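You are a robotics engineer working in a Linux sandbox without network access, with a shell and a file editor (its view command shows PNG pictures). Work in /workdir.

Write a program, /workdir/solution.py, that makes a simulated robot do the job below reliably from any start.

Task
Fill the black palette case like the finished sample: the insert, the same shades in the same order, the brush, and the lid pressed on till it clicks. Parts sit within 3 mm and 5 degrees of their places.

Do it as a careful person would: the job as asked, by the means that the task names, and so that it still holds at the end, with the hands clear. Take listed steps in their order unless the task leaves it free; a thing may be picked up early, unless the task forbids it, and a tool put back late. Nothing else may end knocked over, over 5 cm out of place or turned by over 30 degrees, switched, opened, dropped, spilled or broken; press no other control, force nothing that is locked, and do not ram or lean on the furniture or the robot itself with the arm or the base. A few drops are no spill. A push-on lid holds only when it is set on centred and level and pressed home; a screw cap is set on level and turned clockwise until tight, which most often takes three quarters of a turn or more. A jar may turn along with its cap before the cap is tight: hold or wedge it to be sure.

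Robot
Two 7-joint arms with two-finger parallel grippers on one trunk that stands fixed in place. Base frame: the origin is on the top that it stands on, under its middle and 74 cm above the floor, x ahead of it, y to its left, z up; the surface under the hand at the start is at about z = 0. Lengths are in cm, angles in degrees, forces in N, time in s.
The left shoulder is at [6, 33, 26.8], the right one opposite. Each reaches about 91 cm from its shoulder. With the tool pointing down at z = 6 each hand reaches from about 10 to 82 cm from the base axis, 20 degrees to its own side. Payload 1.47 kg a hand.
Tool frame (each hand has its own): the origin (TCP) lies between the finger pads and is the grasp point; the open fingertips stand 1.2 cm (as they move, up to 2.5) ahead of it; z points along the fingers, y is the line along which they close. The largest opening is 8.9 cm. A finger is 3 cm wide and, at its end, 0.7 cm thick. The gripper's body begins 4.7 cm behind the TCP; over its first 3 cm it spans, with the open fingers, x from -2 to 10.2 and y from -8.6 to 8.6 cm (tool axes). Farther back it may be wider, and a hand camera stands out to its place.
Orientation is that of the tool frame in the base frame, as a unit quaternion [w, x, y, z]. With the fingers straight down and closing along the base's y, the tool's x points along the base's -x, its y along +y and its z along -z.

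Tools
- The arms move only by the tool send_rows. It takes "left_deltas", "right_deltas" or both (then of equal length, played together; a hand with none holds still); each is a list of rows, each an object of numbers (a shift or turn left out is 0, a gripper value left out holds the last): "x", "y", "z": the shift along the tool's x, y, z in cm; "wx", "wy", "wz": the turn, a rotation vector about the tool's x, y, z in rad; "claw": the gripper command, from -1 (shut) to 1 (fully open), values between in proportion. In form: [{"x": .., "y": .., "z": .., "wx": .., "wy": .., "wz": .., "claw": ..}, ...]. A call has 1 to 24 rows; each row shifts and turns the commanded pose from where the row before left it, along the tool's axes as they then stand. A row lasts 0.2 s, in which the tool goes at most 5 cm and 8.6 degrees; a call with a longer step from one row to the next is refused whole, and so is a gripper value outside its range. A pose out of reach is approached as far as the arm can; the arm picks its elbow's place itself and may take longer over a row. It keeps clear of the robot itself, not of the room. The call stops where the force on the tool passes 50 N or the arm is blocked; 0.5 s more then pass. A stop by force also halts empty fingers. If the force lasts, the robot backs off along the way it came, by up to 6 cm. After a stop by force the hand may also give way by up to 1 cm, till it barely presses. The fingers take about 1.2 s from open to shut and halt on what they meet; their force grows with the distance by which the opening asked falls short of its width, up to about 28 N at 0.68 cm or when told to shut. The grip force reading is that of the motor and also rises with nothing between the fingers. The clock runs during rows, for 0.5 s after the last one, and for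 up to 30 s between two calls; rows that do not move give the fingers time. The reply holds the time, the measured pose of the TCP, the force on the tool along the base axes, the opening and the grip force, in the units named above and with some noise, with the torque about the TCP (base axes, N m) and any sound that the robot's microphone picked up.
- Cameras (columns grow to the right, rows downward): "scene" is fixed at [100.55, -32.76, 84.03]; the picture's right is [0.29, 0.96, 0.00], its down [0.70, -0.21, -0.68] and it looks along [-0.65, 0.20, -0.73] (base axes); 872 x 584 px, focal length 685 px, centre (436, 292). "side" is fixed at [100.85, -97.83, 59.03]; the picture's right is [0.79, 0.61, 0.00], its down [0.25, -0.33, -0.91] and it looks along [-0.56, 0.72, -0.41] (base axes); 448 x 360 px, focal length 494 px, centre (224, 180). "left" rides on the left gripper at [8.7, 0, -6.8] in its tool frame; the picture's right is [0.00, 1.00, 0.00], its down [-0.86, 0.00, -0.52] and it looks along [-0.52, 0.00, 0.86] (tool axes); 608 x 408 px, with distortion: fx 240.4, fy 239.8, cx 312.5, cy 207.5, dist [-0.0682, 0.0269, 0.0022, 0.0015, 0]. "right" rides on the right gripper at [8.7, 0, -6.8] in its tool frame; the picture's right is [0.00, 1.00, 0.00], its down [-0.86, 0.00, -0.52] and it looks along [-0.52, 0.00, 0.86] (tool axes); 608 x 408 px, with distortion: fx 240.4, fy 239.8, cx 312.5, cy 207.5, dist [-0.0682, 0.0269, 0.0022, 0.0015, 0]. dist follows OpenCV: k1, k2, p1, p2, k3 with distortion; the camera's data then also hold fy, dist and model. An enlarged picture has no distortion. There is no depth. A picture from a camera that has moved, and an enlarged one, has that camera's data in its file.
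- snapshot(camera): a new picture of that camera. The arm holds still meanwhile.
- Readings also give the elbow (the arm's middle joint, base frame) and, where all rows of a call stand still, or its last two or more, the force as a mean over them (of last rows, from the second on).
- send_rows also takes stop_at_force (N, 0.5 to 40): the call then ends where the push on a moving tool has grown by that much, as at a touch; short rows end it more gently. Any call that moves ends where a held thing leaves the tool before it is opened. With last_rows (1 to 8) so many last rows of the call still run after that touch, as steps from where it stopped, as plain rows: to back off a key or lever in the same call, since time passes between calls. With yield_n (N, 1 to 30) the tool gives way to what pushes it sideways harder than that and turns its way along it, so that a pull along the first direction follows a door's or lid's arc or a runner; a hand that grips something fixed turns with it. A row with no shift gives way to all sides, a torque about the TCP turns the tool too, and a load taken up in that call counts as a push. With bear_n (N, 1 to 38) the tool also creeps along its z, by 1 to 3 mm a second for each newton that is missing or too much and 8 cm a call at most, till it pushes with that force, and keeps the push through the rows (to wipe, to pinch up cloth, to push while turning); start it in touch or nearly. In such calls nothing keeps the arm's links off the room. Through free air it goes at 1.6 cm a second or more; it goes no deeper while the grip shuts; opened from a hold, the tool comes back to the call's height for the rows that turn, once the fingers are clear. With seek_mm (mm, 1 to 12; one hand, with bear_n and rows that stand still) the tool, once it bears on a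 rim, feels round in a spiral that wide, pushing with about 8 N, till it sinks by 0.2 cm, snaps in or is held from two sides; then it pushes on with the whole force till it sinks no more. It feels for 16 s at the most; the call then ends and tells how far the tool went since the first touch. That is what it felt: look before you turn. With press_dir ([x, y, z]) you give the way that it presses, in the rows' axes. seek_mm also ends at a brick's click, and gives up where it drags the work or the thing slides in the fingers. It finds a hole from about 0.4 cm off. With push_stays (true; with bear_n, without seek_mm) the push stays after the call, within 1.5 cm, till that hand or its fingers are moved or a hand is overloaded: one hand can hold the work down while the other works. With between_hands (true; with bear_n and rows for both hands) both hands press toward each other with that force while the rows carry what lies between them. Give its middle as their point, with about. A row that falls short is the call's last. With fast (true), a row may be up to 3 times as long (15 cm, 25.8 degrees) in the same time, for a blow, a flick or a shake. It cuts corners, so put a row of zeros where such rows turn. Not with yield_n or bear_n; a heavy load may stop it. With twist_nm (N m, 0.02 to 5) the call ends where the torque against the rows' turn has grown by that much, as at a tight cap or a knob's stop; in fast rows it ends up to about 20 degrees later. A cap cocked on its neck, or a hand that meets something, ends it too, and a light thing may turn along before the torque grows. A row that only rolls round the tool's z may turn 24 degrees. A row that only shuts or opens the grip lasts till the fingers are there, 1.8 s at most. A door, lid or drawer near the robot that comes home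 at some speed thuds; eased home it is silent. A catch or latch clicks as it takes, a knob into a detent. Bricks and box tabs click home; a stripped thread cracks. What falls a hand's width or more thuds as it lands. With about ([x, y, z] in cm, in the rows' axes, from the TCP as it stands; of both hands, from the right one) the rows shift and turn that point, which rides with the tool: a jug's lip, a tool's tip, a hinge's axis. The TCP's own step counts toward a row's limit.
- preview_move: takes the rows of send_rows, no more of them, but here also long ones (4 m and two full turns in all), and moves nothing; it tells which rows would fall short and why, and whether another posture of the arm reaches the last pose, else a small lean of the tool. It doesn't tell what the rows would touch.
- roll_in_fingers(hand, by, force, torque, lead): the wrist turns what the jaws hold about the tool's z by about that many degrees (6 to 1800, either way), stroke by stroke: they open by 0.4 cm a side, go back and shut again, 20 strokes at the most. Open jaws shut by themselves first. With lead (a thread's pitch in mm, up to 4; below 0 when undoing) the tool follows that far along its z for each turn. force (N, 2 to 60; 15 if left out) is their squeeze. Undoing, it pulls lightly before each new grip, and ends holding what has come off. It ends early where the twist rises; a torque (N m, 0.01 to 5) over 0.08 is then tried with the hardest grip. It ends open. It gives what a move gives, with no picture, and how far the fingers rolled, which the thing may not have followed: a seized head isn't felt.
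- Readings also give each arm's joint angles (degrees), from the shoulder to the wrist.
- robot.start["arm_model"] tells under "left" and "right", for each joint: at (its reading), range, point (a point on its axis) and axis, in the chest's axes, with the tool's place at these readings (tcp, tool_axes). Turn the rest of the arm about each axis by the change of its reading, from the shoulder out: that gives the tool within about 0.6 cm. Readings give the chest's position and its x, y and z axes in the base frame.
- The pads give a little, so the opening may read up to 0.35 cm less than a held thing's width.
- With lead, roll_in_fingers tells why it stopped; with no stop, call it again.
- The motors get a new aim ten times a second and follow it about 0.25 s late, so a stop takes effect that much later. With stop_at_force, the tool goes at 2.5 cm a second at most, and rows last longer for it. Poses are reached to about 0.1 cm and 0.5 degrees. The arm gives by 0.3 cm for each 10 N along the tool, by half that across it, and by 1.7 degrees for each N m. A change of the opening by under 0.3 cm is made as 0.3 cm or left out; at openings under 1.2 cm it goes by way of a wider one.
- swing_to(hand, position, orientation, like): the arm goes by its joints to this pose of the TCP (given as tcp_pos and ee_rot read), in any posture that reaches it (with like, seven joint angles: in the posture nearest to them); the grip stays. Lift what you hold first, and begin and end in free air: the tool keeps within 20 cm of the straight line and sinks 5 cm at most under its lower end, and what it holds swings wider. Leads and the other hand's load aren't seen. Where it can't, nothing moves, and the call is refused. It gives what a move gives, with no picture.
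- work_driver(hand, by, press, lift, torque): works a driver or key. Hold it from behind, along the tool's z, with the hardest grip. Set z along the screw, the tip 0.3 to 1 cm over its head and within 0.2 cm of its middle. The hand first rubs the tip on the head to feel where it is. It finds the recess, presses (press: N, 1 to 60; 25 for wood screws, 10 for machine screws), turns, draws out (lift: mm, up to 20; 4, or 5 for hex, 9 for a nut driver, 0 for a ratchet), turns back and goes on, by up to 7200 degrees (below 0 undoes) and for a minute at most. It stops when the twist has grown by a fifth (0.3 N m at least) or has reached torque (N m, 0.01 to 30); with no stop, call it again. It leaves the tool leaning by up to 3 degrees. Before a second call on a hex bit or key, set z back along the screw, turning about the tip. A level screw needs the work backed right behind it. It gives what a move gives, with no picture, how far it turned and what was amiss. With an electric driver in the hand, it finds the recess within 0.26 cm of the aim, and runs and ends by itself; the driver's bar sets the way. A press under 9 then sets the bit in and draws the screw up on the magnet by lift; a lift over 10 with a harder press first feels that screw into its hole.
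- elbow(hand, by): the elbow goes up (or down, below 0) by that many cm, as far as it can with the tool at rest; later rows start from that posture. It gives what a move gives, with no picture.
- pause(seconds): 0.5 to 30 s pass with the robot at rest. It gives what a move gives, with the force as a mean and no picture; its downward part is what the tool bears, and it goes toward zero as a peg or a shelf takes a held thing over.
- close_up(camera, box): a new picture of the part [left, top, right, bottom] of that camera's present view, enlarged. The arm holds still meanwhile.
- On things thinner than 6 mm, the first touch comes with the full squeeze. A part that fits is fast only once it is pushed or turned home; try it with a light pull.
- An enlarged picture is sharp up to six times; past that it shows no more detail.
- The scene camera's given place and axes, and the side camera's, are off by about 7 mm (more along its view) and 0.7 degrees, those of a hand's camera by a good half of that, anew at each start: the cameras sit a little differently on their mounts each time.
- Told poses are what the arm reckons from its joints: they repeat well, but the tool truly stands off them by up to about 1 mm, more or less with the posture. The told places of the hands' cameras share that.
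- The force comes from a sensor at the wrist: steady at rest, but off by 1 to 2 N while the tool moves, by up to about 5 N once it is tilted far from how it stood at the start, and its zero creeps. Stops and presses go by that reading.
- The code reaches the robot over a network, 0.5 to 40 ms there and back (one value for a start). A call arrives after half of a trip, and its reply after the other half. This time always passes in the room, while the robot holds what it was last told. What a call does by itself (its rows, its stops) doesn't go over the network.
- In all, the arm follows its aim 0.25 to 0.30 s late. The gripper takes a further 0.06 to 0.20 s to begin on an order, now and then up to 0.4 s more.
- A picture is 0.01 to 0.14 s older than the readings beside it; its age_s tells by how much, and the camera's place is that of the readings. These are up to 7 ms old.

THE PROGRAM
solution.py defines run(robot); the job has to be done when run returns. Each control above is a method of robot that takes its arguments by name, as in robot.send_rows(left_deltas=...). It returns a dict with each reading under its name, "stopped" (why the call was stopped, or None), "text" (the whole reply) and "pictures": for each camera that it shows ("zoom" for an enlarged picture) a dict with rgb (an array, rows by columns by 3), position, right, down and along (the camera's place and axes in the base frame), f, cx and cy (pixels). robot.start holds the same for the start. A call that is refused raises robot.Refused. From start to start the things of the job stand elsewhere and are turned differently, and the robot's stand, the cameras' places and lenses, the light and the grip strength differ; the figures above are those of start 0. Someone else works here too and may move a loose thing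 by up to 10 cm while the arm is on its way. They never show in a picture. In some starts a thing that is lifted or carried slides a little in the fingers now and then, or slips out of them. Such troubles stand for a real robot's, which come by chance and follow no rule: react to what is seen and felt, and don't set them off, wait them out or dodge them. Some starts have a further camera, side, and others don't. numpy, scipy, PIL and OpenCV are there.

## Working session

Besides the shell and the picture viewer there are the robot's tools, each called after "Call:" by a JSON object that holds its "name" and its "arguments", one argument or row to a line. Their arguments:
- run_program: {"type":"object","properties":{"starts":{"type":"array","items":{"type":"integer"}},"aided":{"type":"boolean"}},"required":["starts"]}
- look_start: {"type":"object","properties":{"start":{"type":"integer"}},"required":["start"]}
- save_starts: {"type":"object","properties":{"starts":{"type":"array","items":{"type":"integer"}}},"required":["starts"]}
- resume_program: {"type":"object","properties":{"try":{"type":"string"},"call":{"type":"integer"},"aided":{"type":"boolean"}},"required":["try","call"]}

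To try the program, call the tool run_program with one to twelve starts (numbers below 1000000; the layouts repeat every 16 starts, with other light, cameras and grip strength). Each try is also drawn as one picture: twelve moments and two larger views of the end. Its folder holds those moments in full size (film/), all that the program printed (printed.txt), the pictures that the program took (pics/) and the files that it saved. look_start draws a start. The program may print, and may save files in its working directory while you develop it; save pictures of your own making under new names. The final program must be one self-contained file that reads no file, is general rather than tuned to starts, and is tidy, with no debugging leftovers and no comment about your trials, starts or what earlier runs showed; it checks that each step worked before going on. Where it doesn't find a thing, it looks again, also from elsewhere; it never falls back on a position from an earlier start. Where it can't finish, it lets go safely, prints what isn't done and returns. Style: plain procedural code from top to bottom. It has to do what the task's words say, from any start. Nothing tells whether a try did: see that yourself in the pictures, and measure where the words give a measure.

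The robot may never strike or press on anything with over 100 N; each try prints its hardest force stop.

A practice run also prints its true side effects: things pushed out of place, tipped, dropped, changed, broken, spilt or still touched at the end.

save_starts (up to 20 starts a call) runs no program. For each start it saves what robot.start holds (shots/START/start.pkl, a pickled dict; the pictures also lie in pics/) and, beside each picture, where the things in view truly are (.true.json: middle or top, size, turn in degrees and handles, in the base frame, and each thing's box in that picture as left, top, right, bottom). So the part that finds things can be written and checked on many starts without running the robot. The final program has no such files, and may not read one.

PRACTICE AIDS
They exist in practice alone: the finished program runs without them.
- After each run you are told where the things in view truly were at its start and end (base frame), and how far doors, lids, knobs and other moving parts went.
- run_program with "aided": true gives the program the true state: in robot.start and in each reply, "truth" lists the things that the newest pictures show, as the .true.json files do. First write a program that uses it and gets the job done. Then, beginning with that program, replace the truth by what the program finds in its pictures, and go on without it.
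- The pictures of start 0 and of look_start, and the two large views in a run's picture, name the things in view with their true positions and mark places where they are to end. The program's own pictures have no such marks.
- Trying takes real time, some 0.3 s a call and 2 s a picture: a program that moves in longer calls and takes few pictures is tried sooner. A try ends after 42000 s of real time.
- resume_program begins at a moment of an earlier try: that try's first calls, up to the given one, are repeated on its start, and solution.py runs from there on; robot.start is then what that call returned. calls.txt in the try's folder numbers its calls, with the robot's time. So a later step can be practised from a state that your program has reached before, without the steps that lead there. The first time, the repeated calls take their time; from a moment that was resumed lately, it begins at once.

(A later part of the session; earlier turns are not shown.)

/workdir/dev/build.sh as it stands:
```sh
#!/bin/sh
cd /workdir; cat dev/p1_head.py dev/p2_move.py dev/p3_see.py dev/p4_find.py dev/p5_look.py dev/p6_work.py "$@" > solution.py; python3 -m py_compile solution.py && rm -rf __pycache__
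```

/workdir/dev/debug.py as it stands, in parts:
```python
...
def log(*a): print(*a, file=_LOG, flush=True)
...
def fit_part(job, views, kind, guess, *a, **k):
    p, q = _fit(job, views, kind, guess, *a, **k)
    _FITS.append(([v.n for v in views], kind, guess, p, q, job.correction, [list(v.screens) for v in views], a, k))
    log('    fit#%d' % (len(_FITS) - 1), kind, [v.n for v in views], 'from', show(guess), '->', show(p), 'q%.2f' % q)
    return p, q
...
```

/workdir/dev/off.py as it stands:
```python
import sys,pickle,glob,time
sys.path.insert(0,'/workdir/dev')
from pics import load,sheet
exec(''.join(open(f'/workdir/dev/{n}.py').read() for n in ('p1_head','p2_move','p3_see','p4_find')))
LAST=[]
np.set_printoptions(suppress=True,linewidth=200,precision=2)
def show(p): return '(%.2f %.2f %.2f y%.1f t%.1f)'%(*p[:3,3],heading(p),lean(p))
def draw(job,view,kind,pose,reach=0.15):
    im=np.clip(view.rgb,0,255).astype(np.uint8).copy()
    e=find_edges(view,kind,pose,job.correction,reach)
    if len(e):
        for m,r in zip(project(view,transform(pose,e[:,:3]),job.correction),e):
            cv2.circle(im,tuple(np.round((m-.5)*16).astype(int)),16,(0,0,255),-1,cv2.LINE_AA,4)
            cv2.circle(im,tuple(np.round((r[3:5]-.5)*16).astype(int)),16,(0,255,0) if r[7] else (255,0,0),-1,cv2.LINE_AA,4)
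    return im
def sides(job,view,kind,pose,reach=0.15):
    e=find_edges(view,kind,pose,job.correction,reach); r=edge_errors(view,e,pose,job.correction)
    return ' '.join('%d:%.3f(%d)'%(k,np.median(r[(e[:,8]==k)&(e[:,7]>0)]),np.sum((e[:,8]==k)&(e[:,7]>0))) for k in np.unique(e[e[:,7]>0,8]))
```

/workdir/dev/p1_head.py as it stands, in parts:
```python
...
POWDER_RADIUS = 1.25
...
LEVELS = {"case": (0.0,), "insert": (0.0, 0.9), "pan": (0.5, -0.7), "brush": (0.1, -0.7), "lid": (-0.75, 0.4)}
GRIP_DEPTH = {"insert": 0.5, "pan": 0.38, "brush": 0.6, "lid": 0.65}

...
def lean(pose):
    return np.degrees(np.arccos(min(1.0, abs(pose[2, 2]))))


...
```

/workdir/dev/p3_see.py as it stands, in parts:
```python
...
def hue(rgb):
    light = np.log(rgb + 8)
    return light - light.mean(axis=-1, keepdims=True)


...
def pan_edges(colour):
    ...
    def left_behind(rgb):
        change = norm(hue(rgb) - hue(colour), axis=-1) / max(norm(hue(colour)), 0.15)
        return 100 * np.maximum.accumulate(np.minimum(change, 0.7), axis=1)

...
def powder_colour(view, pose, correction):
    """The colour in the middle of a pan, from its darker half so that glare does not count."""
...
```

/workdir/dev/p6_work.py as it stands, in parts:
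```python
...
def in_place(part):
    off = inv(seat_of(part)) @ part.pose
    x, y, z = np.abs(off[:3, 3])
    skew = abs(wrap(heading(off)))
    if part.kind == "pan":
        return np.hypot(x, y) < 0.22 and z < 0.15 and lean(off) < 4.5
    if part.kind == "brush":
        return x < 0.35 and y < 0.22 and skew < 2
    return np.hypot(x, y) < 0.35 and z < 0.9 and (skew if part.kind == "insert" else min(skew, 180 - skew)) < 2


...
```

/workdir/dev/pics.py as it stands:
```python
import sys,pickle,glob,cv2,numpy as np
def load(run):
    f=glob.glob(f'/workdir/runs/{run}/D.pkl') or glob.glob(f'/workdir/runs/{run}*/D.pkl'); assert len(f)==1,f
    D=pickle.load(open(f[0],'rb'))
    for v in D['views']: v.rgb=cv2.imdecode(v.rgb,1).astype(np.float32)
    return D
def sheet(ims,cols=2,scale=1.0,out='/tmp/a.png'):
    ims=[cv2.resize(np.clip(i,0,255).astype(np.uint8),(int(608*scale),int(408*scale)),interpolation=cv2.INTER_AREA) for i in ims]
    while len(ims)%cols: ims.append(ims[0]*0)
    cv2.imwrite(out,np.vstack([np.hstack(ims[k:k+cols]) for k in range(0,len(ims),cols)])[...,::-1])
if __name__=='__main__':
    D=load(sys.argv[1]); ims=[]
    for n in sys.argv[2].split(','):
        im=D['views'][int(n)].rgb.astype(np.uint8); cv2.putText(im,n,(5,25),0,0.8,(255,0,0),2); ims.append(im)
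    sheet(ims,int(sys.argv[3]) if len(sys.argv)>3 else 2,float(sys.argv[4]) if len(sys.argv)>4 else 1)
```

```bash
cd /workdir; for s in 0 1; do echo == $s; grep -E '^< (locate|measure_load|check_base|pick_up)|felt|shade \[' runs/019_start$s/log.txt | cut -c1-170 | head -70; done
```

```text
== 0
< locate case  (37.67 -16.03 2.00 y135.3 t0.1) t40
< touch_down  True felt 0.01 t54
< locate case  (37.69 -16.05 2.04 y135.3 t0.1) t114
< locate insert  (22.29 5.78 2.11 y-41.9 t0.4) t124
< pick_up insert  True (0.00 0.00 1.76 y180.0 t0.0) t137
< measure_load insert True (-0.04 0.13 1.80 y179.9 t0.3) t145
< check_base insert True (37.69 -16.05 2.04 y135.3 t0.1) t146
< locate insert  (37.72 -16.01 3.07 y135.0 t0.4) off seat (0.00 -0.05 0.61 y-0.3 t0.4) t169
< touch_down  True felt 0.52 t179
< locate insert  (37.68 -16.07 2.55 y135.1 t0.6) off seat (-0.00 0.03 0.09 y-0.2 t0.6) t196
    shade [202. 125. 144.] [254. 186. 209.] 0.14 True
< locate shade 1  (52.51 -37.24 2.55 y-0.0 t0.1) t204
< pick_up shade 1  True (-0.00 -0.00 2.13 y0.0 t0.0) t217
    shade [126.  75.  86.] [202. 125. 144.] 0.10 True
< measure_load shade 1 True (-0.03 0.11 2.13 y-0.0 t0.4) t220
< check_base shade 1 True (37.68 -16.09 2.55 y135.1 t0.5) t221
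    shade [188. 111. 131.] [202. 125. 144.] 0.03 True
< locate shade 1  (41.54 -20.97 2.43 y135.1 t0.2) off seat (-0.02 -0.06 -0.09 y-0.0 t0.2) t243
< locate insert  (37.68 -16.08 2.57 y135.1 t0.6) off seat (-0.02 0.03 0.10 y-0.2 t0.6) t248
    shade [252. 233. 193.] [254. 254. 225.] 0.10 True
< locate shade 2  (44.42 -29.13 2.62 y0.0 t0.2) t255
< pick_up shade 2  True (-0.00 -0.00 2.06 y-0.0 t0.0) t268
    shade [138. 123.  98.] [252. 233. 193.] 0.13 True
< measure_load shade 2 True (-0.04 0.07 2.14 y-0.0 t0.5) t272
< check_base shade 2 True (37.68 -16.08 2.53 y135.2 t0.5) t273
    shade [188. 169. 136.] [252. 233. 193.] 0.07 True
< locate shade 2  (39.34 -18.87 2.47 y135.2 t0.1) off seat (-0.06 0.01 -0.04 y-0.0 t0.1) t295
< locate insert  (37.72 -16.05 2.56 y135.2 t0.5) off seat (-0.02 -0.02 0.09 y-0.1 t0.5) t298
    shade [116.  71. 144.] [149.  93. 180.] 0.05 True
< locate shade 3  (62.34 -27.24 2.46 y0.0 t0.3) t305
< pick_up shade 3  True (0.00 0.00 2.03 y0.0 t0.0) t318
    shade [62. 41. 76.] [116.  71. 144.] 0.14 True
< measure_load shade 3 True (0.07 0.10 1.95 y0.0 t0.5) t322
< check_base shade 3 True (37.70 -16.07 2.52 y135.2 t0.4) t323
    shade [ 98.  59. 124.] [116.  71. 144.] 0.03 True
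< locate shade 3  (37.09 -16.61 2.32 y135.2 t0.4) off seat (0.05 0.02 -0.18 y-0.0 t0.4) t343
< pick_up shade 3  False (0.00 -0.00 2.18 y0.0 t0.0) t359
    shade [ 94.  56. 118.] [ 98.  59. 124.] 0.01 True
< locate shade 3  (37.06 -16.61 2.32 y135.2 t0.3) off seat (0.08 0.04 -0.18 y-0.0 t0.3) t363
< pick_up shade 3  False (0.00 -0.00 2.18 y0.0 t0.0) t374
    shade [ 97.  58. 121.] [ 94.  56. 118.] 0.01 True
< locate shade 3  (37.05 -16.61 2.34 y135.2 t0.3) off seat (0.08 0.04 -0.17 y-0.0 t0.3) t379
< pick_up shade 3  False (0.00 -0.00 2.18 y0.0 t0.0) t390
    shade [106.  64. 132.] [ 97.  58. 121.] 0.02 True
< locate shade 3  (37.06 -16.62 2.34 y135.2 t0.3) off seat (0.07 0.04 -0.16 y-0.0 t0.3) t395
< pick_up shade 3  False (0.00 -0.00 2.18 y0.0 t0.0) t409
    shade [ 97.  59. 122.] [106.  64. 132.] 0.02 True
< locate shade 3  (37.02 -16.59 2.33 y135.2 t0.4) off seat (0.12 0.05 -0.17 y-0.0 t0.4) t416
< pick_up shade 3  False (0.00 -0.00 2.18 y0.0 t0.0) t431
    shade [ 98.  59. 123.] [ 97.  59. 122.] 0.01 True
< locate shade 3  (37.03 -16.62 2.32 y135.2 t0.3) off seat (0.09 0.06 -0.18 y-0.0 t0.3) t441
< pick_up shade 3  False (0.00 0.00 2.18 y0.0 t0.0) t457
== 1
< locate case  (41.29 -19.54 2.00 y135.1 t0.2) t42
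< touch_down  True felt -0.03 t56
< locate case  (41.29 -19.58 1.95 y135.1 t0.2) t117
< locate insert  (28.55 -2.58 2.03 y135.0 t0.1) t127
< pick_up insert  True (0.00 0.00 1.67 y-0.0 t0.0) t141
< measure_load insert True (-0.02 0.10 1.79 y0.1 t0.2) t145
< check_base insert True (41.29 -19.58 1.95 y135.1 t0.2) t146
< locate insert  (41.35 -19.62 3.04 y135.0 t0.2) off seat (-0.07 -0.02 0.66 y-0.1 t0.2) t174
< touch_down  True felt 0.55 t185
< locate insert  (41.31 -19.63 2.49 y135.0 t0.3) off seat (-0.05 0.02 0.12 y-0.1 t0.3) t205
    shade [247. 156. 188.] [254. 182. 214.] 0.09 True
< locate shade 1  (56.11 -40.74 2.47 y0.0 t0.3) t213
< pick_up shade 1  True (0.00 -0.00 2.10 y-0.0 t0.0) t226
    shade [135.  82. 100.] [247. 156. 188.] 0.12 True
< measure_load shade 1 True (0.01 -0.12 2.06 y-0.0 t0.5) t229
< check_base shade 1 True (41.35 -19.62 2.46 y135.0 t0.2) t230
    shade [186. 113. 138.] [247. 156. 188.] 0.06 True
< locate shade 1  (45.15 -24.52 2.33 y135.0 t0.2) off seat (0.01 -0.03 -0.11 y-0.0 t0.2) t252
< locate insert  (41.34 -19.60 2.48 y135.1 t0.4) off seat (-0.05 -0.02 0.11 y0.0 t0.4) t256
    shade [244. 228. 196.] [254. 253. 227.] 0.07 True
< locate shade 2  (47.98 -32.61 2.48 y0.0 t0.3) t264
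< pick_up shade 2  True (0.00 0.00 2.01 y0.0 t0.0) t278
    shade [134. 121. 101.] [244. 228. 196.] 0.13 True
< measure_load shade 2 True (0.01 -0.11 1.96 y0.0 t0.6) t283
< check_base shade 2 True (41.37 -19.63 2.46 y135.1 t0.3) t284
    shade [205. 187. 158.] [244. 228. 196.] 0.05 True
< locate shade 2  (42.98 -22.32 2.34 y135.1 t0.2) off seat (0.05 -0.03 -0.10 y-0.0 t0.2) t305
< locate insert  (41.34 -19.65 2.47 y135.0 t0.4) off seat (-0.08 0.01 0.10 y-0.1 t0.4) t309
    shade [120.  76. 159.] [144.  92. 186.] 0.04 True
< locate shade 3  (65.97 -30.83 2.35 y-0.0 t0.2) t316
< pick_up shade 3  True (0.00 0.00 2.09 y-0.0 t0.0) t329
    shade [67. 45. 87.] [120.  76. 159.] 0.13 True
< measure_load shade 3 True (0.10 -0.11 1.94 y0.0 t0.1) t332
< check_base shade 3 True (41.36 -19.65 2.46 y135.0 t0.3) t333
    shade [ 97.  60. 130.] [120.  76. 159.] 0.04 True
< locate shade 3  (40.69 -20.14 2.27 y135.0 t0.2) off seat (0.13 0.02 -0.17 y0.0 t0.2) t355
< pick_up shade 3  False (0.00 0.00 2.13 y0.0 t0.0) t370
    shade [102.  63. 136.] [ 97.  60. 130.] 0.01 True
< locate shade 3  (40.80 -20.05 2.27 y135.0 t0.3) off seat (0.12 -0.12 -0.16 y0.0 t0.3) t374
< pick_up shade 3  False (0.00 0.00 2.13 y0.0 t0.0) t385
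    shade [ 99.  61. 132.] [102.  63. 136.] 0.01 True
< locate shade 3  (40.79 -20.02 2.27 y135.0 t0.2) off seat (0.15 -0.13 -0.16 y-0.0 t0.2) t390
< pick_up shade 3  False (0.00 0.00 2.13 y0.0 t0.0) t401
    shade [ 95.  58. 126.] [ 99.  61. 132.] 0.01 True
< locate shade 3  (40.81 -20.03 2.29 y135.0 t0.2) off seat (0.12 -0.14 -0.14 y0.0 t0.2) t407
< locate insert  (41.44 -19.54 2.48 y135.0 t0.4) off seat (-0.07 -0.13 0.10 y-0.0 t0.4) t411
    shade [255. 146.  76.] [254. 145.  81.] 0.05 True
< locate shade 4  (57.86 -22.69 2.35 y-0.0 t0.2) t417
< pick_up shade 4  True (-0.00 0.00 2.10 y0.0 t0.0) t430
    shade [140.  70.  40.] [255. 146.  76.] 0.15 True
< measure_load shade 4 True (0.07 -0.12 2.05 y0.0 t0.8) t433
< check_base shade 4 True (41.46 -19.53 2.46 y135.1 t0.2) t434
    shade [205. 101.  49.] [255. 146.  76.] 0.14 True
< locate shade 4  (38.59 -17.87 2.30 y135.1 t0.2) off seat (0.12 0.05 -0.14 y0.0 t0.2) t457
< locate insert  (41.46 -19.53 2.49 y135.1 t0.4) off seat (-0.08 -0.15 0.11 y0.0 t0.4) t461
    shade [140.  93.  73.] [147.  99.  79.] 0.02 True
< locate shade 5  (56.97 -31.72 2.31 y-0.0 t0.1) t467
< pick_up shade 5  True (0.00 0.00 2.09 y0.0 t0.0) t480
    shade [69. 48. 40.] [140.  93.  73.] 0.15 True
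< measure_load shade 5 True (0.05 -0.14 1.92 y0.0 t0.5) t483
< check_base shade 5 True (41.45 -19.52 2.47 y135.1 t0.3) t484
    shade [104.  68.  52.] [140.  93.  73.] 0.06 True
< locate shade 5  (36.43 -15.64 2.22 y135.1 t0.3) off seat (0.14 0.00 -0.23 y0.0 t0.3) t505
< pick_up shade 5  False (0.05 -0.14 1.92 y0.0 t0.5) t515
    shade [94. 61. 47.] [104.  68.  52.] 0.02 True
< locate shade 5  (36.41 -15.64 2.24 y135.1 t0.3) off seat (0.15 0.01 -0.21 y0.0 t0.3) t519
< pick_up shade 5  False (0.05 -0.14 1.92 y0.0 t0.5) t530
    shade [109.  72.  55.] [94. 61. 47.] 0.03 True
< locate shade 5  (36.43 -15.62 2.25 y135.1 t0.3) off seat (0.15 -0.02 -0.20 y0.0 t0.3) t536
< pick_up shade 5  False (0.05 -0.14 1.92 y0.0 t0.5) t547
```

```bash
cd /workdir; cat > /tmp/t1.py <<'E'
exec(open('/workdir/dev/off.py').read())
def mk(mode,cap):
    def pan_edges(colour):
        def sig(rgb):
            if mode=='log':
                change = norm(hue(rgb) - hue(colour), axis=-1) / max(norm(hue(colour)), 0.15)
            elif mode=='lin':
                u=colour/norm(colour); g=np.ones(3)*120
                change=norm(np.cross(rgb,u),axis=-1)/max(norm(np.cross(g,u)),30)
            elif mode=='soft':
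                h=lambda c:(lambda l:l-l.mean(axis=-1,keepdims=True))(np.log(c+8))
                change = norm(hue(rgb) - hue(colour), axis=-1) / max(norm(hue(colour)), 0.15)
                return 100*np.maximum.accumulate(np.minimum(change,cap),axis=1)**2
            return 100 * np.maximum.accumulate(np.minimum(change, cap), axis=1)
        edges = []
        for angles in np.radians(np.arange(-42, 318, 6)).reshape(4, -1):
            outward = np.column_stack([np.cos(angles), np.sin(angles), 0 * angles])
            edges.append((POWDER_RADIUS * outward, outward, np.cross((0, 0, 1), outward), sig))
        return edges
    return pan_edges
data=[]
for run in ('019_start0','019_start1'):
    D=load(run); cnt=0
    seen=set()
    for (ns,k,guess,p,q,corr,screens,a,kw) in D['fits']:
        if k!='pan' or p[2,3]>3: continue
        key=tuple(np.round(p[:2,3]/1.5))
        if key in seen: continue
        seen.add(key); data.append((D['views'][ns[0]],guess,corr,a,kw,p))
print([tuple(powder_colour(v,p,c).round().astype(int).tolist()) for v,g,c,a,kw,p in data])
for mode,cap in (('log',.7),('log',.9),('soft',.7),('soft',.85),('lin',.7),('lin',1.0),('lin',1.3)):
    pan_edges=mk(mode,cap); out=[]
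    for v,guess,corr,a,kw,p in data:
        p2,q=fit_part(SimpleNamespace(correction=corr),[v],'pan',guess,*a,**kw); out.append((p2[2,3],q))
    out=np.array(out); print(mode,cap,out[:,0],'sd %.3f'%out[:,0].std(),'minq %.2f'%out[:,1].min())
E
python3 /tmp/t1.py
```

```text
[(202, 125, 144), (188, 111, 131), (252, 233, 193), (188, 169, 136), (116, 71, 144), (98, 59, 124), (247, 156, 188), (186, 113, 138), (244, 228, 196), (205, 187, 158), (120, 76, 159), (97, 60, 130), (255, 146, 76), (205, 101, 49), (140, 93, 73), (104, 68, 52)]
log 0.7 [2.55 2.43 2.62 2.47 2.46 2.32 2.47 2.33 2.48 2.34 2.35 2.27 2.35 2.3  2.31 2.22] sd 0.104 minq 1.00
log 0.9 [2.59 2.47 2.62 2.5  2.51 2.36 2.52 2.37 2.52 2.38 2.41 2.31 2.42 2.35 2.37 2.26] sd 0.099 minq 1.00
soft 0.7 [2.59 2.46 2.67 2.49 2.5  2.35 2.51 2.36 2.53 2.37 2.4  2.3  2.41 2.33 2.36 2.26] sd 0.108 minq 1.00
soft 0.85 [2.65 2.5  2.67 2.53 2.55 2.39 2.57 2.4  2.58 2.4  2.45 2.34 2.47 2.38 2.41 2.3 ] sd 0.107 minq 1.00
lin 0.7 [2.54 2.46 2.63 2.5  2.49 2.38 2.42 2.36 2.54 2.39 2.37 2.32 2.33 2.35 2.34 2.29] sd 0.094 minq 1.00
lin 1.0 [2.61 2.5  2.66 2.53 2.55 2.42 2.49 2.4  2.57 2.43 2.43 2.36 2.41 2.4  2.4  2.33] sd 0.091 minq 1.00
lin 1.3 [2.64 2.52 2.66 2.53 2.6  2.45 2.54 2.43 2.57 2.44 2.48 2.39 2.47 2.43 2.45 2.37] sd 0.085 minq 1.00
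```

```bash
cd /workdir; python3 - <<'E'
p='dev/p3_see.py'; s=open(p).read()
s=s.replace("np.minimum(change, 0.7)","np.minimum(change, 0.85)"); open(p,'w').write(s)
p='dev/p1_head.py'; s=open(p).read()
s=s.replace('"pan": 0.38, "brush"','"pan": 0.47, "brush"'); open(p,'w').write(s)
p='dev/p6_work.py'; s=open(p).read()
s=s.replace("return np.hypot(x, y) < 0.22 and z < 0.15 and lean(off) < 4.5","return np.hypot(x, y) < 0.27 and -0.45 < off[2, 3] < 0.13 and lean(off) < 3.5"); open(p,'w').write(s)
E
dev/build.sh dev/debug.py; cat > dev/sum.sh <<'E'
#!/bin/sh
# short account of a run's log
grep -E '^< (locate|measure_load|check_base|pick_up|set_in|put_back|push|click)|felt|press|^> fit_in|thud|heard|unreach|left the tool' /workdir/runs/$1/log.txt | cut -c1-${2:-150}
E
chmod +x dev/sum.sh
```

```text
(no output)
```

Call:
{"name": "run_program", "arguments": {
  "starts": [0,1]
}}

```text
start 0: the program ran to its end; ended at 651 s after 615 calls; force stops 0; side effects: none; picture: runs/020_start0/film.png
truly, at the start (base frame, cm): palette insert middle [22.3, 5.8, 1.5], turned -42.0 degrees; pink eyeshadow middle [52.6, -37.2, 2.3], turned 135.0 degrees; cream eyeshadow middle [44.4, -29.1, 2.3], turned 135.0 degrees; purple eyeshadow middle [62.4, -27.3, 2.3], turned 135.0 degrees; orange eyeshadow middle [54.3, -19.2, 2.3], turned 135.0 degrees; brown eyeshadow middle [53.5, -28.3, 2.3], turned 135.0 degrees; eye brush middle [30.6, 6.6, 2.1], turned 135.0 degrees; palette lid middle [13.7, -6.2, 1.4], turned 43.0 degrees; blue eyeshadow middle [48.5, -33.2, 2.3], turned 135.0 degrees; finished sample middle [30.1, -23.6, 3.9], turned 135.0 degrees; green eyeshadow middle [49.4, -24.2, 2.3], turned 135.0 degrees; palette case middle [37.7,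 -16.0, 1.5], turned 135.0 degrees; palette kit board middle [38.4, -15.3, 1.1], turned 135.0 degrees
truly, at the end (base frame, cm): palette insert middle [37.7, -16.1, 1.8], turned 135.0 degrees; pink eyeshadow middle [41.5, -21.1, 2.2], turned 135.0 degrees; cream eyeshadow middle [39.3, -18.8, 2.2], turned 135.0 degrees; purple eyeshadow middle [37.1, -16.7, 2.2], turned 135.0 degrees; orange eyeshadow middle [35.0, -14.5, 2.2], turned 135.0 degrees; brown eyeshadow middle [32.7, -12.3, 2.2], turned -45.0 degrees; eye brush middle [38.7, -14.9, 2.3], turned 135.0 degrees; palette lid middle [13.7, -6.2, 1.4], turned 43.0 degrees; palette case middle [37.7, -16.1, 1.5], turned 135.0 degrees; palette kit board middle [38.4, -15.3, 1.1], turned 135.0 degrees; finished sample middle [30.1, -23.6, 3.9], turned 135.0 degrees; green eyeshadow middle [49.4, -24.2, 2.3], turned 135.0 degrees; blue eyeshadow middle [48.5, -33.2, 2.3], turned 135.0 degrees
Stopped: the brush will not go into its place. Not done: brush, lid.

start 1: the program ran to its end; ended at 842 s after 804 calls; force stops 0; side effects: none; picture: runs/020_start1/film.png
truly, at the start (base frame, cm): palette insert middle [28.5, -2.6, 1.5], turned 135.0 degrees; pink eyeshadow middle [56.1, -40.8, 2.3], turned 135.0 degrees; cream eyeshadow middle [48.0, -32.6, 2.3], turned 135.0 degrees; purple eyeshadow middle [66.0, -30.9, 2.3], turned 135.0 degrees; orange eyeshadow middle [57.9, -22.7, 2.3], turned 135.0 degrees; brown eyeshadow middle [57.0, -31.8, 2.3], turned 135.0 degrees; eye brush middle [34.2, 3.1, 2.1], turned 135.0 degrees; palette lid middle [23.8, -17.5, 1.4], turned 46.0 degrees; finished sample middle [33.7, -27.1, 3.9], turned 135.0 degrees; palette case middle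 [41.2, -19.6, 1.5], turned 135.0 degrees; palette kit board middle [41.9, -18.9, 1.1], turned 135.0 degrees; green eyeshadow middle [52.9, -27.7, 2.3], turned 135.0 degrees; blue eyeshadow middle [52.1, -36.7, 2.3], turned 135.0 degrees
truly, at the end (base frame, cm): palette insert middle [41.3, -19.5, 1.8], turned 135.0 degrees; pink eyeshadow middle [45.2, -24.4, 2.2], turned 135.0 degrees; cream eyeshadow middle [43.0, -22.2, 2.2], turned 135.0 degrees; purple eyeshadow middle [40.8, -20.1, 2.2], turned 144.0 degrees; orange eyeshadow middle [38.6, -17.8, 2.2], turned 124.0 degrees; brown eyeshadow middle [36.5, -15.7, 2.2], turned 135.0 degrees; eye brush middle [42.4, -18.4, 2.3], turned 135.0 degrees; palette lid middle [43.5, -8.8, 1.4], turned -43.0 degrees; palette case middle [41.3, -19.5, 1.5], turned 135.0 degrees; finished sample middle [33.7, -27.1, 3.9], turned 135.0 degrees; palette kit board middle [42.0, -18.9, 1.1], turned 135.0 degrees; green eyeshadow middle [52.9, -27.7, 2.3], turned 135.0 degrees; blue eyeshadow middle [52.1, -36.7, 2.3], turned 135.0 degrees
Stopped: the lid will not go into its place. Not done: lid.
```

```bash
cd /workdir; echo == 0; awk '/> fit_in brush/{f=1} f' runs/020_start0/log.txt | grep -v ' send ' | cut -c1-170 | head -60; echo == 1; awk '/> fit_in brush/{f=1} f' runs/020_start1/log.txt | grep -v ' send \|  open' | cut -c1-170 | head -130
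```

```text
== 0
> fit_in brush
> locate insert
  open 8.07 -> 8.08 0.1 F [0.0, 0.2, 0.4] (33.19 -12.78 9.50 y135.7 t0.0)
    fit#41 insert [48] from (37.76 -16.07 2.44 y135.4 t0.4) -> (37.74 -16.08 2.53 y135.3 t0.6) q1.00
< locate insert  (37.74 -16.08 2.53 y135.3 t0.6) off seat (-0.03 0.01 0.12 y-0.1 t0.6) t458
> locate brush
  open 3.65 -> 3.64 0.1 F [-0.1, 0.3, 0.4] (37.32 -15.59 9.51 y-44.2 t0.0)
    fit#42 brush [49] from (30.51 6.49 2.10 y135.0 t0.0) -> (30.72 6.45 1.97 y135.3 t0.7) q0.69
< locate brush  (30.72 6.45 1.97 y135.3 t0.7) t468
> pick_up brush 
  open 2.05 -> 2.04 0.1 F [0.1, -0.1, 0.3] (30.75 6.00 9.14 y135.3 t0.2)
  open -0.15 -> 0.68 27.1 F [0.0, -0.1, 0.5] (30.74 6.46 4.17 y135.3 t0.5)
< pick_up brush  True (0.00 0.00 2.20 y-0.0 t0.0) t480
> set_in brush
> measure_load brush
    fit#43 brush [50] from (38.89 -14.93 3.89 y135.5 t0.4) -> (38.79 -14.97 3.92 y135.5 t0.3) q1.00
< measure_load brush True (0.02 -0.10 2.17 y0.0 t0.2) t484
> check_base brush
    fit#44 insert [51] from (37.74 -16.08 2.53 y135.3 t0.6) -> (37.79 -16.05 2.51 y135.4 t0.6) q1.00
< check_base brush True (37.79 -16.05 2.51 y135.4 t0.6) t485
> let_go 
  open 1.20 -> 1.15 0.1 F [0.7, 0.2, 1.6] (38.97 -14.81 4.93 y135.5 t0.4)
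  open 1.75 -> 1.76 0.0 F [-0.1, 0.2, 1.1] (38.97 -14.81 4.94 y135.5 t0.4)
  open 2.30 -> 2.28 0.0 F [-0.1, -0.2, 0.5] (38.97 -14.81 4.94 y135.5 t0.4)
  open 2.85 -> 2.88 0.2 F [0.1, -0.1, 0.4] (38.97 -14.81 4.94 y135.5 t0.4)
< let_go    t502
< set_in brush True  t502
> locate brush
  open 3.65 -> 3.67 0.1 F [0.1, -0.2, 0.3] (38.92 -14.81 7.89 y135.5 t0.4)
    fit#45 brush [52] from (38.90 -14.92 2.33 y135.4 t0.0) -> (39.10 -15.22 3.24 y135.3 t6.0) q0.95
< locate brush  (39.10 -15.22 3.24 y135.3 t6.0) off seat (-0.36 0.07 0.91 y-0.1 t6.0) t511
> pick_up brush 
  open 2.05 -> 2.08 0.0 F [0.2, 0.0, 0.5] (38.46 -14.58 9.47 y-44.4 t0.6)
  open -0.15 -> 0.0 21.9 F [0.2, 0.0, 0.3] (38.95 -15.09 5.41 y-44.7 t6.2)
  open 2.05 -> 2.08 0.1 F [0.1, 0.0, 0.4] (38.95 -15.09 5.40 y-44.7 t6.2)
< pick_up brush  False (-0.00 0.00 2.18 y180.0 t0.0) t526
> locate brush
  open 3.65 -> 3.67 0.1 F [0.2, 0.0, 0.2] (38.88 -15.02 8.42 y-44.7 t6.2)
    fit#46 brush [53] from (39.10 -15.22 3.24 y135.3 t6.0) -> (39.45 -15.69 4.58 y135.4 t17.5) q0.61
< locate brush  (39.45 -15.69 4.58 y135.4 t17.5) off seat (-0.93 0.16 2.24 y-0.0 t17.5) t530
> pick_up brush 
  open 2.05 -> 2.08 0.1 F [0.1, -0.1, 0.4] (38.63 -14.79 10.49 y-44.8 t0.5)
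  open -0.15 -> 0.0 23.2 F [0.2, -0.2, 0.5] (38.97 -15.26 6.69 y-44.8 t17.6)
  open 2.05 -> 2.08 0.0 F [0.2, -0.2, 0.5] (38.97 -15.26 6.69 y-44.8 t17.6)
< pick_up brush  False (-0.00 -0.00 2.21 y180.0 t0.0) t546
> locate brush
  open 3.65 -> 3.67 0.0 F [0.3, -0.2, 0.4] (38.96 -15.23 9.66 y-44.8 t17.6)
    fit#47 brush [54] from (39.45 -15.69 4.58 y135.4 t17.5) -> (39.66 -15.90 5.20 y135.3 t20.2) q0.78
< locate brush  (39.66 -15.90 5.20 y135.3 t20.2) off seat (-1.23 0.16 2.87 y-0.1 t20.2) t551
> pick_up brush 
  open 2.05 -> 2.08 0.1 F [0.2, -0.2, 0.4] (38.99 -15.24 11.79 y-44.6 t0.5)
  open -0.15 -> 0.0 22.6 F [0.2, -0.2, 0.4] (39.79 -16.07 7.56 y-44.6 t20.2)
  open 2.05 -> 2.08 0.1 F [0.2, -0.3, 0.4] (39.77 -16.05 7.62 y-44.6 t20.2)
< pick_up brush  False (-1.00 0.00 2.15 y180.0 t0.0) t568
> locate brush
  open 3.65 -> 3.67 0.0 F [0.4, -0.2, 0.2] (39.72 -16.01 10.58 y-44.7 t20.1)
    fit#48 brush [55] from (39.66 -15.90 5.20 y135.3 t20.2) -> (39.79 -16.03 5.49 y135.3 t21.2) q0.85
< locate brush  (39.79 -16.03 5.49 y135.3 t21.2) off seat (-1.41 0.16 3.16 y-0.1 t21.2) t572
> pick_up brush 
  open 2.05 -> 2.08 0.1 F [0.1, -0.2, 0.4] (39.24 -15.37 12.50 y-44.7 t0.5)
== 1
> fit_in brush
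> locate insert
    fit#41 insert [48] from (41.41 -19.52 2.43 y134.8 t0.3) -> (41.37 -19.54 2.46 y134.9 t0.3) q1.00
< locate insert  (41.37 -19.54 2.46 y134.9 t0.3) off seat (-0.06 -0.06 0.08 y-0.1 t0.3) t466
> locate brush
    fit#42 brush [49] from (33.97 3.33 2.05 y135.0 t0.0) -> (34.39 2.95 1.88 y135.0 t1.0) q0.64
< locate brush  (34.39 2.95 1.88 y135.0 t1.0) t476
> pick_up brush 
< pick_up brush  True (-0.00 0.00 2.16 y-0.0 t0.0) t489
> set_in brush
> measure_load brush
    fit#43 brush [50] from (42.44 -18.50 3.85 y135.2 t0.3) -> (42.40 -18.24 4.18 y135.2 t0.7) q0.87
< measure_load brush True (0.17 0.13 1.83 y0.0 t0.6) t492
> check_base brush
    fit#44 insert [51] from (41.37 -19.54 2.46 y134.9 t0.3) -> (41.38 -19.46 2.45 y135.0 t0.3) q1.00
< check_base brush True (41.38 -19.46 2.45 y135.0 t0.3) t494
> let_go 
< let_go    t511
< set_in brush True  t511
> locate brush
    fit#45 brush [52] from (42.50 -18.34 2.27 y135.0 t0.0) -> (42.64 -18.59 2.74 y134.9 t2.4) q0.97
< locate brush  (42.64 -18.59 2.74 y134.9 t2.4) off seat (-0.28 0.07 0.47 y-0.1 t2.4) t519
< fit_in brush   t519
> fit_in lid
> locate case
    fit#46 case [53] from (41.29 -19.54 1.95 y134.9 t0.3) -> (41.34 -19.52 2.01 y135.1 t1.0) q1.00
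< locate case  (41.34 -19.52 2.01 y135.1 t1.0) t524
> locate lid
    fit#47 lid [54] from (23.86 -17.46 1.20 y46.0 t0.0) -> (23.91 -17.41 1.41 y45.9 t0.3) q1.00
< locate lid  (23.91 -17.41 1.41 y45.9 t0.3) t531
> pick_up lid 
< pick_up lid  True (-4.50 0.00 2.07 y0.0 t0.0) t546
> set_in lid
< set_in lid True  t548
> locate lid
    fit#48 lid [55] from (23.89 -17.40 1.20 y45.9 t0.0) -> (23.75 -17.23 1.43 y46.8 t0.1) q1.00
< locate lid  (23.75 -17.23 1.43 y46.8 t0.1) t552
> pick_up lid 
< pick_up lid  True (-4.50 0.00 2.18 y-0.0 t0.0) t567
> set_in lid
> measure_load lid
    fit#49 lid [56] from (42.06 -8.24 3.89 y-44.7 t0.3) -> (42.10 -8.22 3.92 y-44.5 t0.3) q0.86
< measure_load lid True (-4.47 -0.06 2.15 y-0.2 t0.2) t573
> check_base lid
    fit#50 case [57] from (41.34 -19.52 2.01 y135.1 t1.0) -> (41.20 -19.51 2.01 y133.5 t1.0) q0.00
< check_base lid False (41.34 -19.52 2.01 y135.1 t1.0) t574
< set_in lid False  t574
> put_back 
> let_go 
< let_go    t598
< put_back    t598
> locate case
    fit#51 case [58] from (41.34 -19.52 2.01 y135.1 t1.0) -> (41.36 -19.52 2.02 y135.1 t1.4) q0.93
< locate case  (41.36 -19.52 2.02 y135.1 t1.4) t606
> locate lid
    fit#52 lid [59] from (23.66 -17.09 1.49 y46.6 t0.5) -> (23.67 -17.18 1.41 y46.5 t0.2) q0.99
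< locate lid  (23.67 -17.18 1.41 y46.5 t0.2) t614
> pick_up lid 
< pick_up lid  True (-3.00 0.00 2.17 y0.0 t0.0) t629
> set_in lid
> measure_load lid
    fit#53 lid [60] from (43.12 -9.29 4.04 y-44.6 t0.3) -> (43.18 -9.23 4.02 y-44.6 t0.7) q0.83
< measure_load lid True (-2.99 -0.10 2.15 y0.0 t0.7) t636
> check_base lid
    fit#54 case [61] from (41.36 -19.52 2.02 y135.1 t1.4) -> (41.26 -19.54 2.02 y133.2 t1.4) q0.00
< check_base lid False (41.36 -19.52 2.02 y135.1 t1.4) t637
< set_in lid False  t637
> put_back 
> let_go 
< let_go    t661
< put_back    t661
> locate case
    fit#55 case [62] from (41.36 -19.52 2.02 y135.1 t1.4) -> (41.36 -19.51 1.99 y135.1 t1.4) q0.95
< locate case  (41.36 -19.51 1.99 y135.1 t1.4) t670
> locate lid
    fit#56 lid [63] from (23.64 -17.07 1.44 y46.4 t0.8) -> (23.72 -17.15 1.40 y46.4 t0.1) q1.00
< locate lid  (23.72 -17.15 1.40 y46.4 t0.1) t677
> pick_up lid 
< pick_up lid  True (-3.00 0.00 2.18 y0.0 t0.0) t693
> set_in lid
> measure_load lid
    fit#57 lid [64] from (43.09 -9.27 4.12 y-44.7 t0.2) -> (43.18 -9.26 3.98 y-44.8 t1.9) q0.86
< measure_load lid True (-2.93 -0.10 2.32 y0.1 t1.9) t699
> check_base lid
    fit#58 case [65] from (41.36 -19.51 1.99 y135.1 t1.4) -> (41.01 -19.32 2.00 y133.5 t1.4) q0.00
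< check_base lid False (41.36 -19.51 1.99 y135.1 t1.4) t700
< set_in lid False  t700
> put_back 
> let_go 
< let_go    t712
< put_back    t712
> locate case
    fit#59 case [66] from (41.36 -19.51 1.99 y135.1 t1.4) -> (41.33 -19.51 1.98 y135.1 t1.4) q0.98
< locate case  (41.33 -19.51 1.98 y135.1 t1.4) t717
> locate lid
    fit#60 lid [67] from (43.14 -9.29 7.07 y-44.8 t1.9) -> (42.59 -9.61 6.61 y-43.8 t2.2) q0.25
    cand lid 67 1.2 0.41(43.2 -9.1 136) 0.18(41.6 -10.7 130) 0.12(44.7 -10.6 136)
    cand lid 67 2.4
    fit#61 lid [67] from (43.22 -9.08 1.20 y136.0 t0.0) -> (43.25 -9.06 1.32 y136.1 t0.4) q0.94
< locate lid  (43.25 -9.06 1.32 y-43.9 t0.4) t722
> pick_up lid 
< pick_up lid  True (-0.00 0.00 2.14 y-0.0 t0.0) t738
> set_in lid
> measure_load lid
    fit#62 lid [68] from (45.24 -11.41 3.93 y-44.8 t0.1) -> (45.27 -11.29 3.95 y-44.4 t0.4) q0.85
< measure_load lid True (-0.04 -0.10 2.09 y-0.4 t0.4) t741
> check_base lid
    fit#63 case [69] from (41.33 -19.51 1.98 y135.1 t1.4) -> (40.95 -19.33 1.99 y133.6 t1.4) q0.00
< check_base lid False (41.33 -19.51 1.98 y135.1 t1.4) t742
< set_in lid False  t742
> put_back 
> let_go 
< let_go    t763
< put_back    t763
> locate case
    fit#64 case [70] from (41.33 -19.51 1.98 y135.1 t1.4) -> (41.36 -19.49 1.97 y135.1 t1.4) q0.92
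< locate case  (41.36 -19.49 1.97 y135.1 t1.4) t770
> locate lid
    fit#65 lid [71] from (43.33 -8.96 1.41 y-43.4 t0.4) -> (43.34 -8.92 1.39 y-43.6 t3.7) q0.70
< locate lid  (43.34 -8.92 1.39 y-43.6 t3.7) t776
> pick_up lid 
< pick_up lid  True (0.00 -0.00 2.06 y-0.0 t0.0) t791
> set_in lid
< set_in lid True  t792
> locate lid
    fit#66 lid [72] from (43.36 -8.92 1.20 y-43.6 t0.0) -> (43.47 -8.80 1.38 y-43.6 t0.7) q0.73
< locate lid  (43.47 -8.80 1.38 y-43.6 t0.7) t796
> pick_up lid 
< pick_up lid  True (0.00 0.00 2.06 y0.0 t0.0) t810
> set_in lid
```

```bash
cd /workdir; python3 dev/pics.py 020_start1 49,50,52,53,54,56,57,61,69 3 0.8; awk '/> fit_in lid/{f=1} f' runs/020_start1/log.txt | grep -B7 -A2 'left the tool' | cut -c1-220 | head -60
```

```text
  t539 send (27.00 -14.28 4.06 y46.1 t0.2) {'stop_at_force': 3} err [-0.02 -0.02 -0.1 ] [-0.06 -0.38 -0.07] F [0.0, -0.4, -0.3] w 6.51 
  t540 send (27.00 -14.23 3.81 y46.1 t0.3) {'stop_at_force': 3} err [-0.09  0.01 -0.11] [ 0.24 -0.45 -0.01] F [-0.2, -0.4, -0.2] w 6.51 
  t542 send (26.99 -14.24 3.67 y46.0 t0.4) {'stop_at_force': 3} err [-0.11  0.03 -0.19] [ 0.36 -0.55 -0.09] F [0.1, -0.3, -0.4] w 6.51 
  open 5.00 -> 5.8 27.4 F [-0.1, -0.3, -0.3] (27.06 -14.15 3.49 y45.9 t0.5)
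  t546 send (26.99 -14.24 5.17 y46.0 t0.4)  err [-0.09  0.04 -0.14] [-0.23 -0.05 -0.09] F [0.0, -0.6, -0.5] w 5.8 
< pick_up lid  True (-4.50 0.00 2.07 y0.0 t0.0) t546
> set_in lid
  t548 send (26.99 -14.24 9.45 y46.0 t0.4)  err [-0.09  0.02 -0.11] [-0.29 -0.2  -0.09] F [0.2, -0.1, -0.2] w 4.77 stopped in row 5 (right hand): the held thing left the tool; the commanded pose is now the measured one
< set_in lid True  t548
> locate lid
--
    fit#57 lid [64] from (43.09 -9.27 4.12 y-44.7 t0.2) -> (43.18 -9.26 3.98 y-44.8 t1.9) q0.86
< measure_load lid True (-2.93 -0.10 2.32 y0.1 t1.9) t699
> check_base lid
    fit#58 case [65] from (41.36 -19.51 1.99 y135.1 t1.4) -> (41.01 -19.32 2.00 y133.5 t1.4) q0.00
< check_base lid False (41.36 -19.51 1.99 y135.1 t1.4) t700
< set_in lid False  t700
> put_back 
  t702 send (45.23 -11.37 9.23 y-44.9 t0.0)  err [ 0.02 -0.09  0.16] [-0.15 -0.06  0.18] F [-0.3, -0.5, -0.5] w 5.0 stopped in row 4 (right hand): the held thing left the tool; the commanded pose is now the measured one
> let_go 
  open 6.15 -> 6.19 0.0 F [0.0, -0.5, -0.4] (45.17 -11.42 9.16 y-44.7 t0.2)
--
  t786 send (43.46 -8.86 3.49 y-43.9 t4.0) {'stop_at_force': 3} err [0.02 0.05 0.08] [0.05 0.22 0.41] F [-0.1, -0.4, -0.1] w 7.25 
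  t786 send (43.42 -8.86 3.46 y-43.9 t3.8) {'stop_at_force': 3} err [ 0.05 -0.06  0.11] [-0.22 -0.08 -0.1 ] F [-0.3, -0.4, 0.1] w 7.25 
  t787 send (43.47 -8.83 3.42 y-43.7 t3.9) {'stop_at_force': 3} err [0.02 0.01 0.02] [-0.28 -0.14  0.1 ] F [-0.3, -0.2, -0.1] w 7.25 
  open 5.00 -> 5.8 27.7 F [-0.2, -0.4, -0.4] (43.46 -8.80 3.45 y-43.6 t3.7)
  t791 send (43.47 -8.83 4.92 y-43.7 t3.9)  err [ 0.04 -0.02  0.09] [-0.28 -0.14  0.1 ] F [-0.3, -0.4, -0.2] w 5.48 
< pick_up lid  True (0.00 -0.00 2.06 y-0.0 t0.0) t791
> set_in lid
  t792 send (43.47 -8.83 6.23 y-43.7 t3.9)  err [ 0.05  0.06 -1.13] [-0.28 -0.14  0.1 ] F [-0.3, -0.5, 0.0] w 4.77 stopped in row 1 (right hand): the held thing left the tool; the commanded pose is now the measured one
< set_in lid True  t792
> locate lid
```

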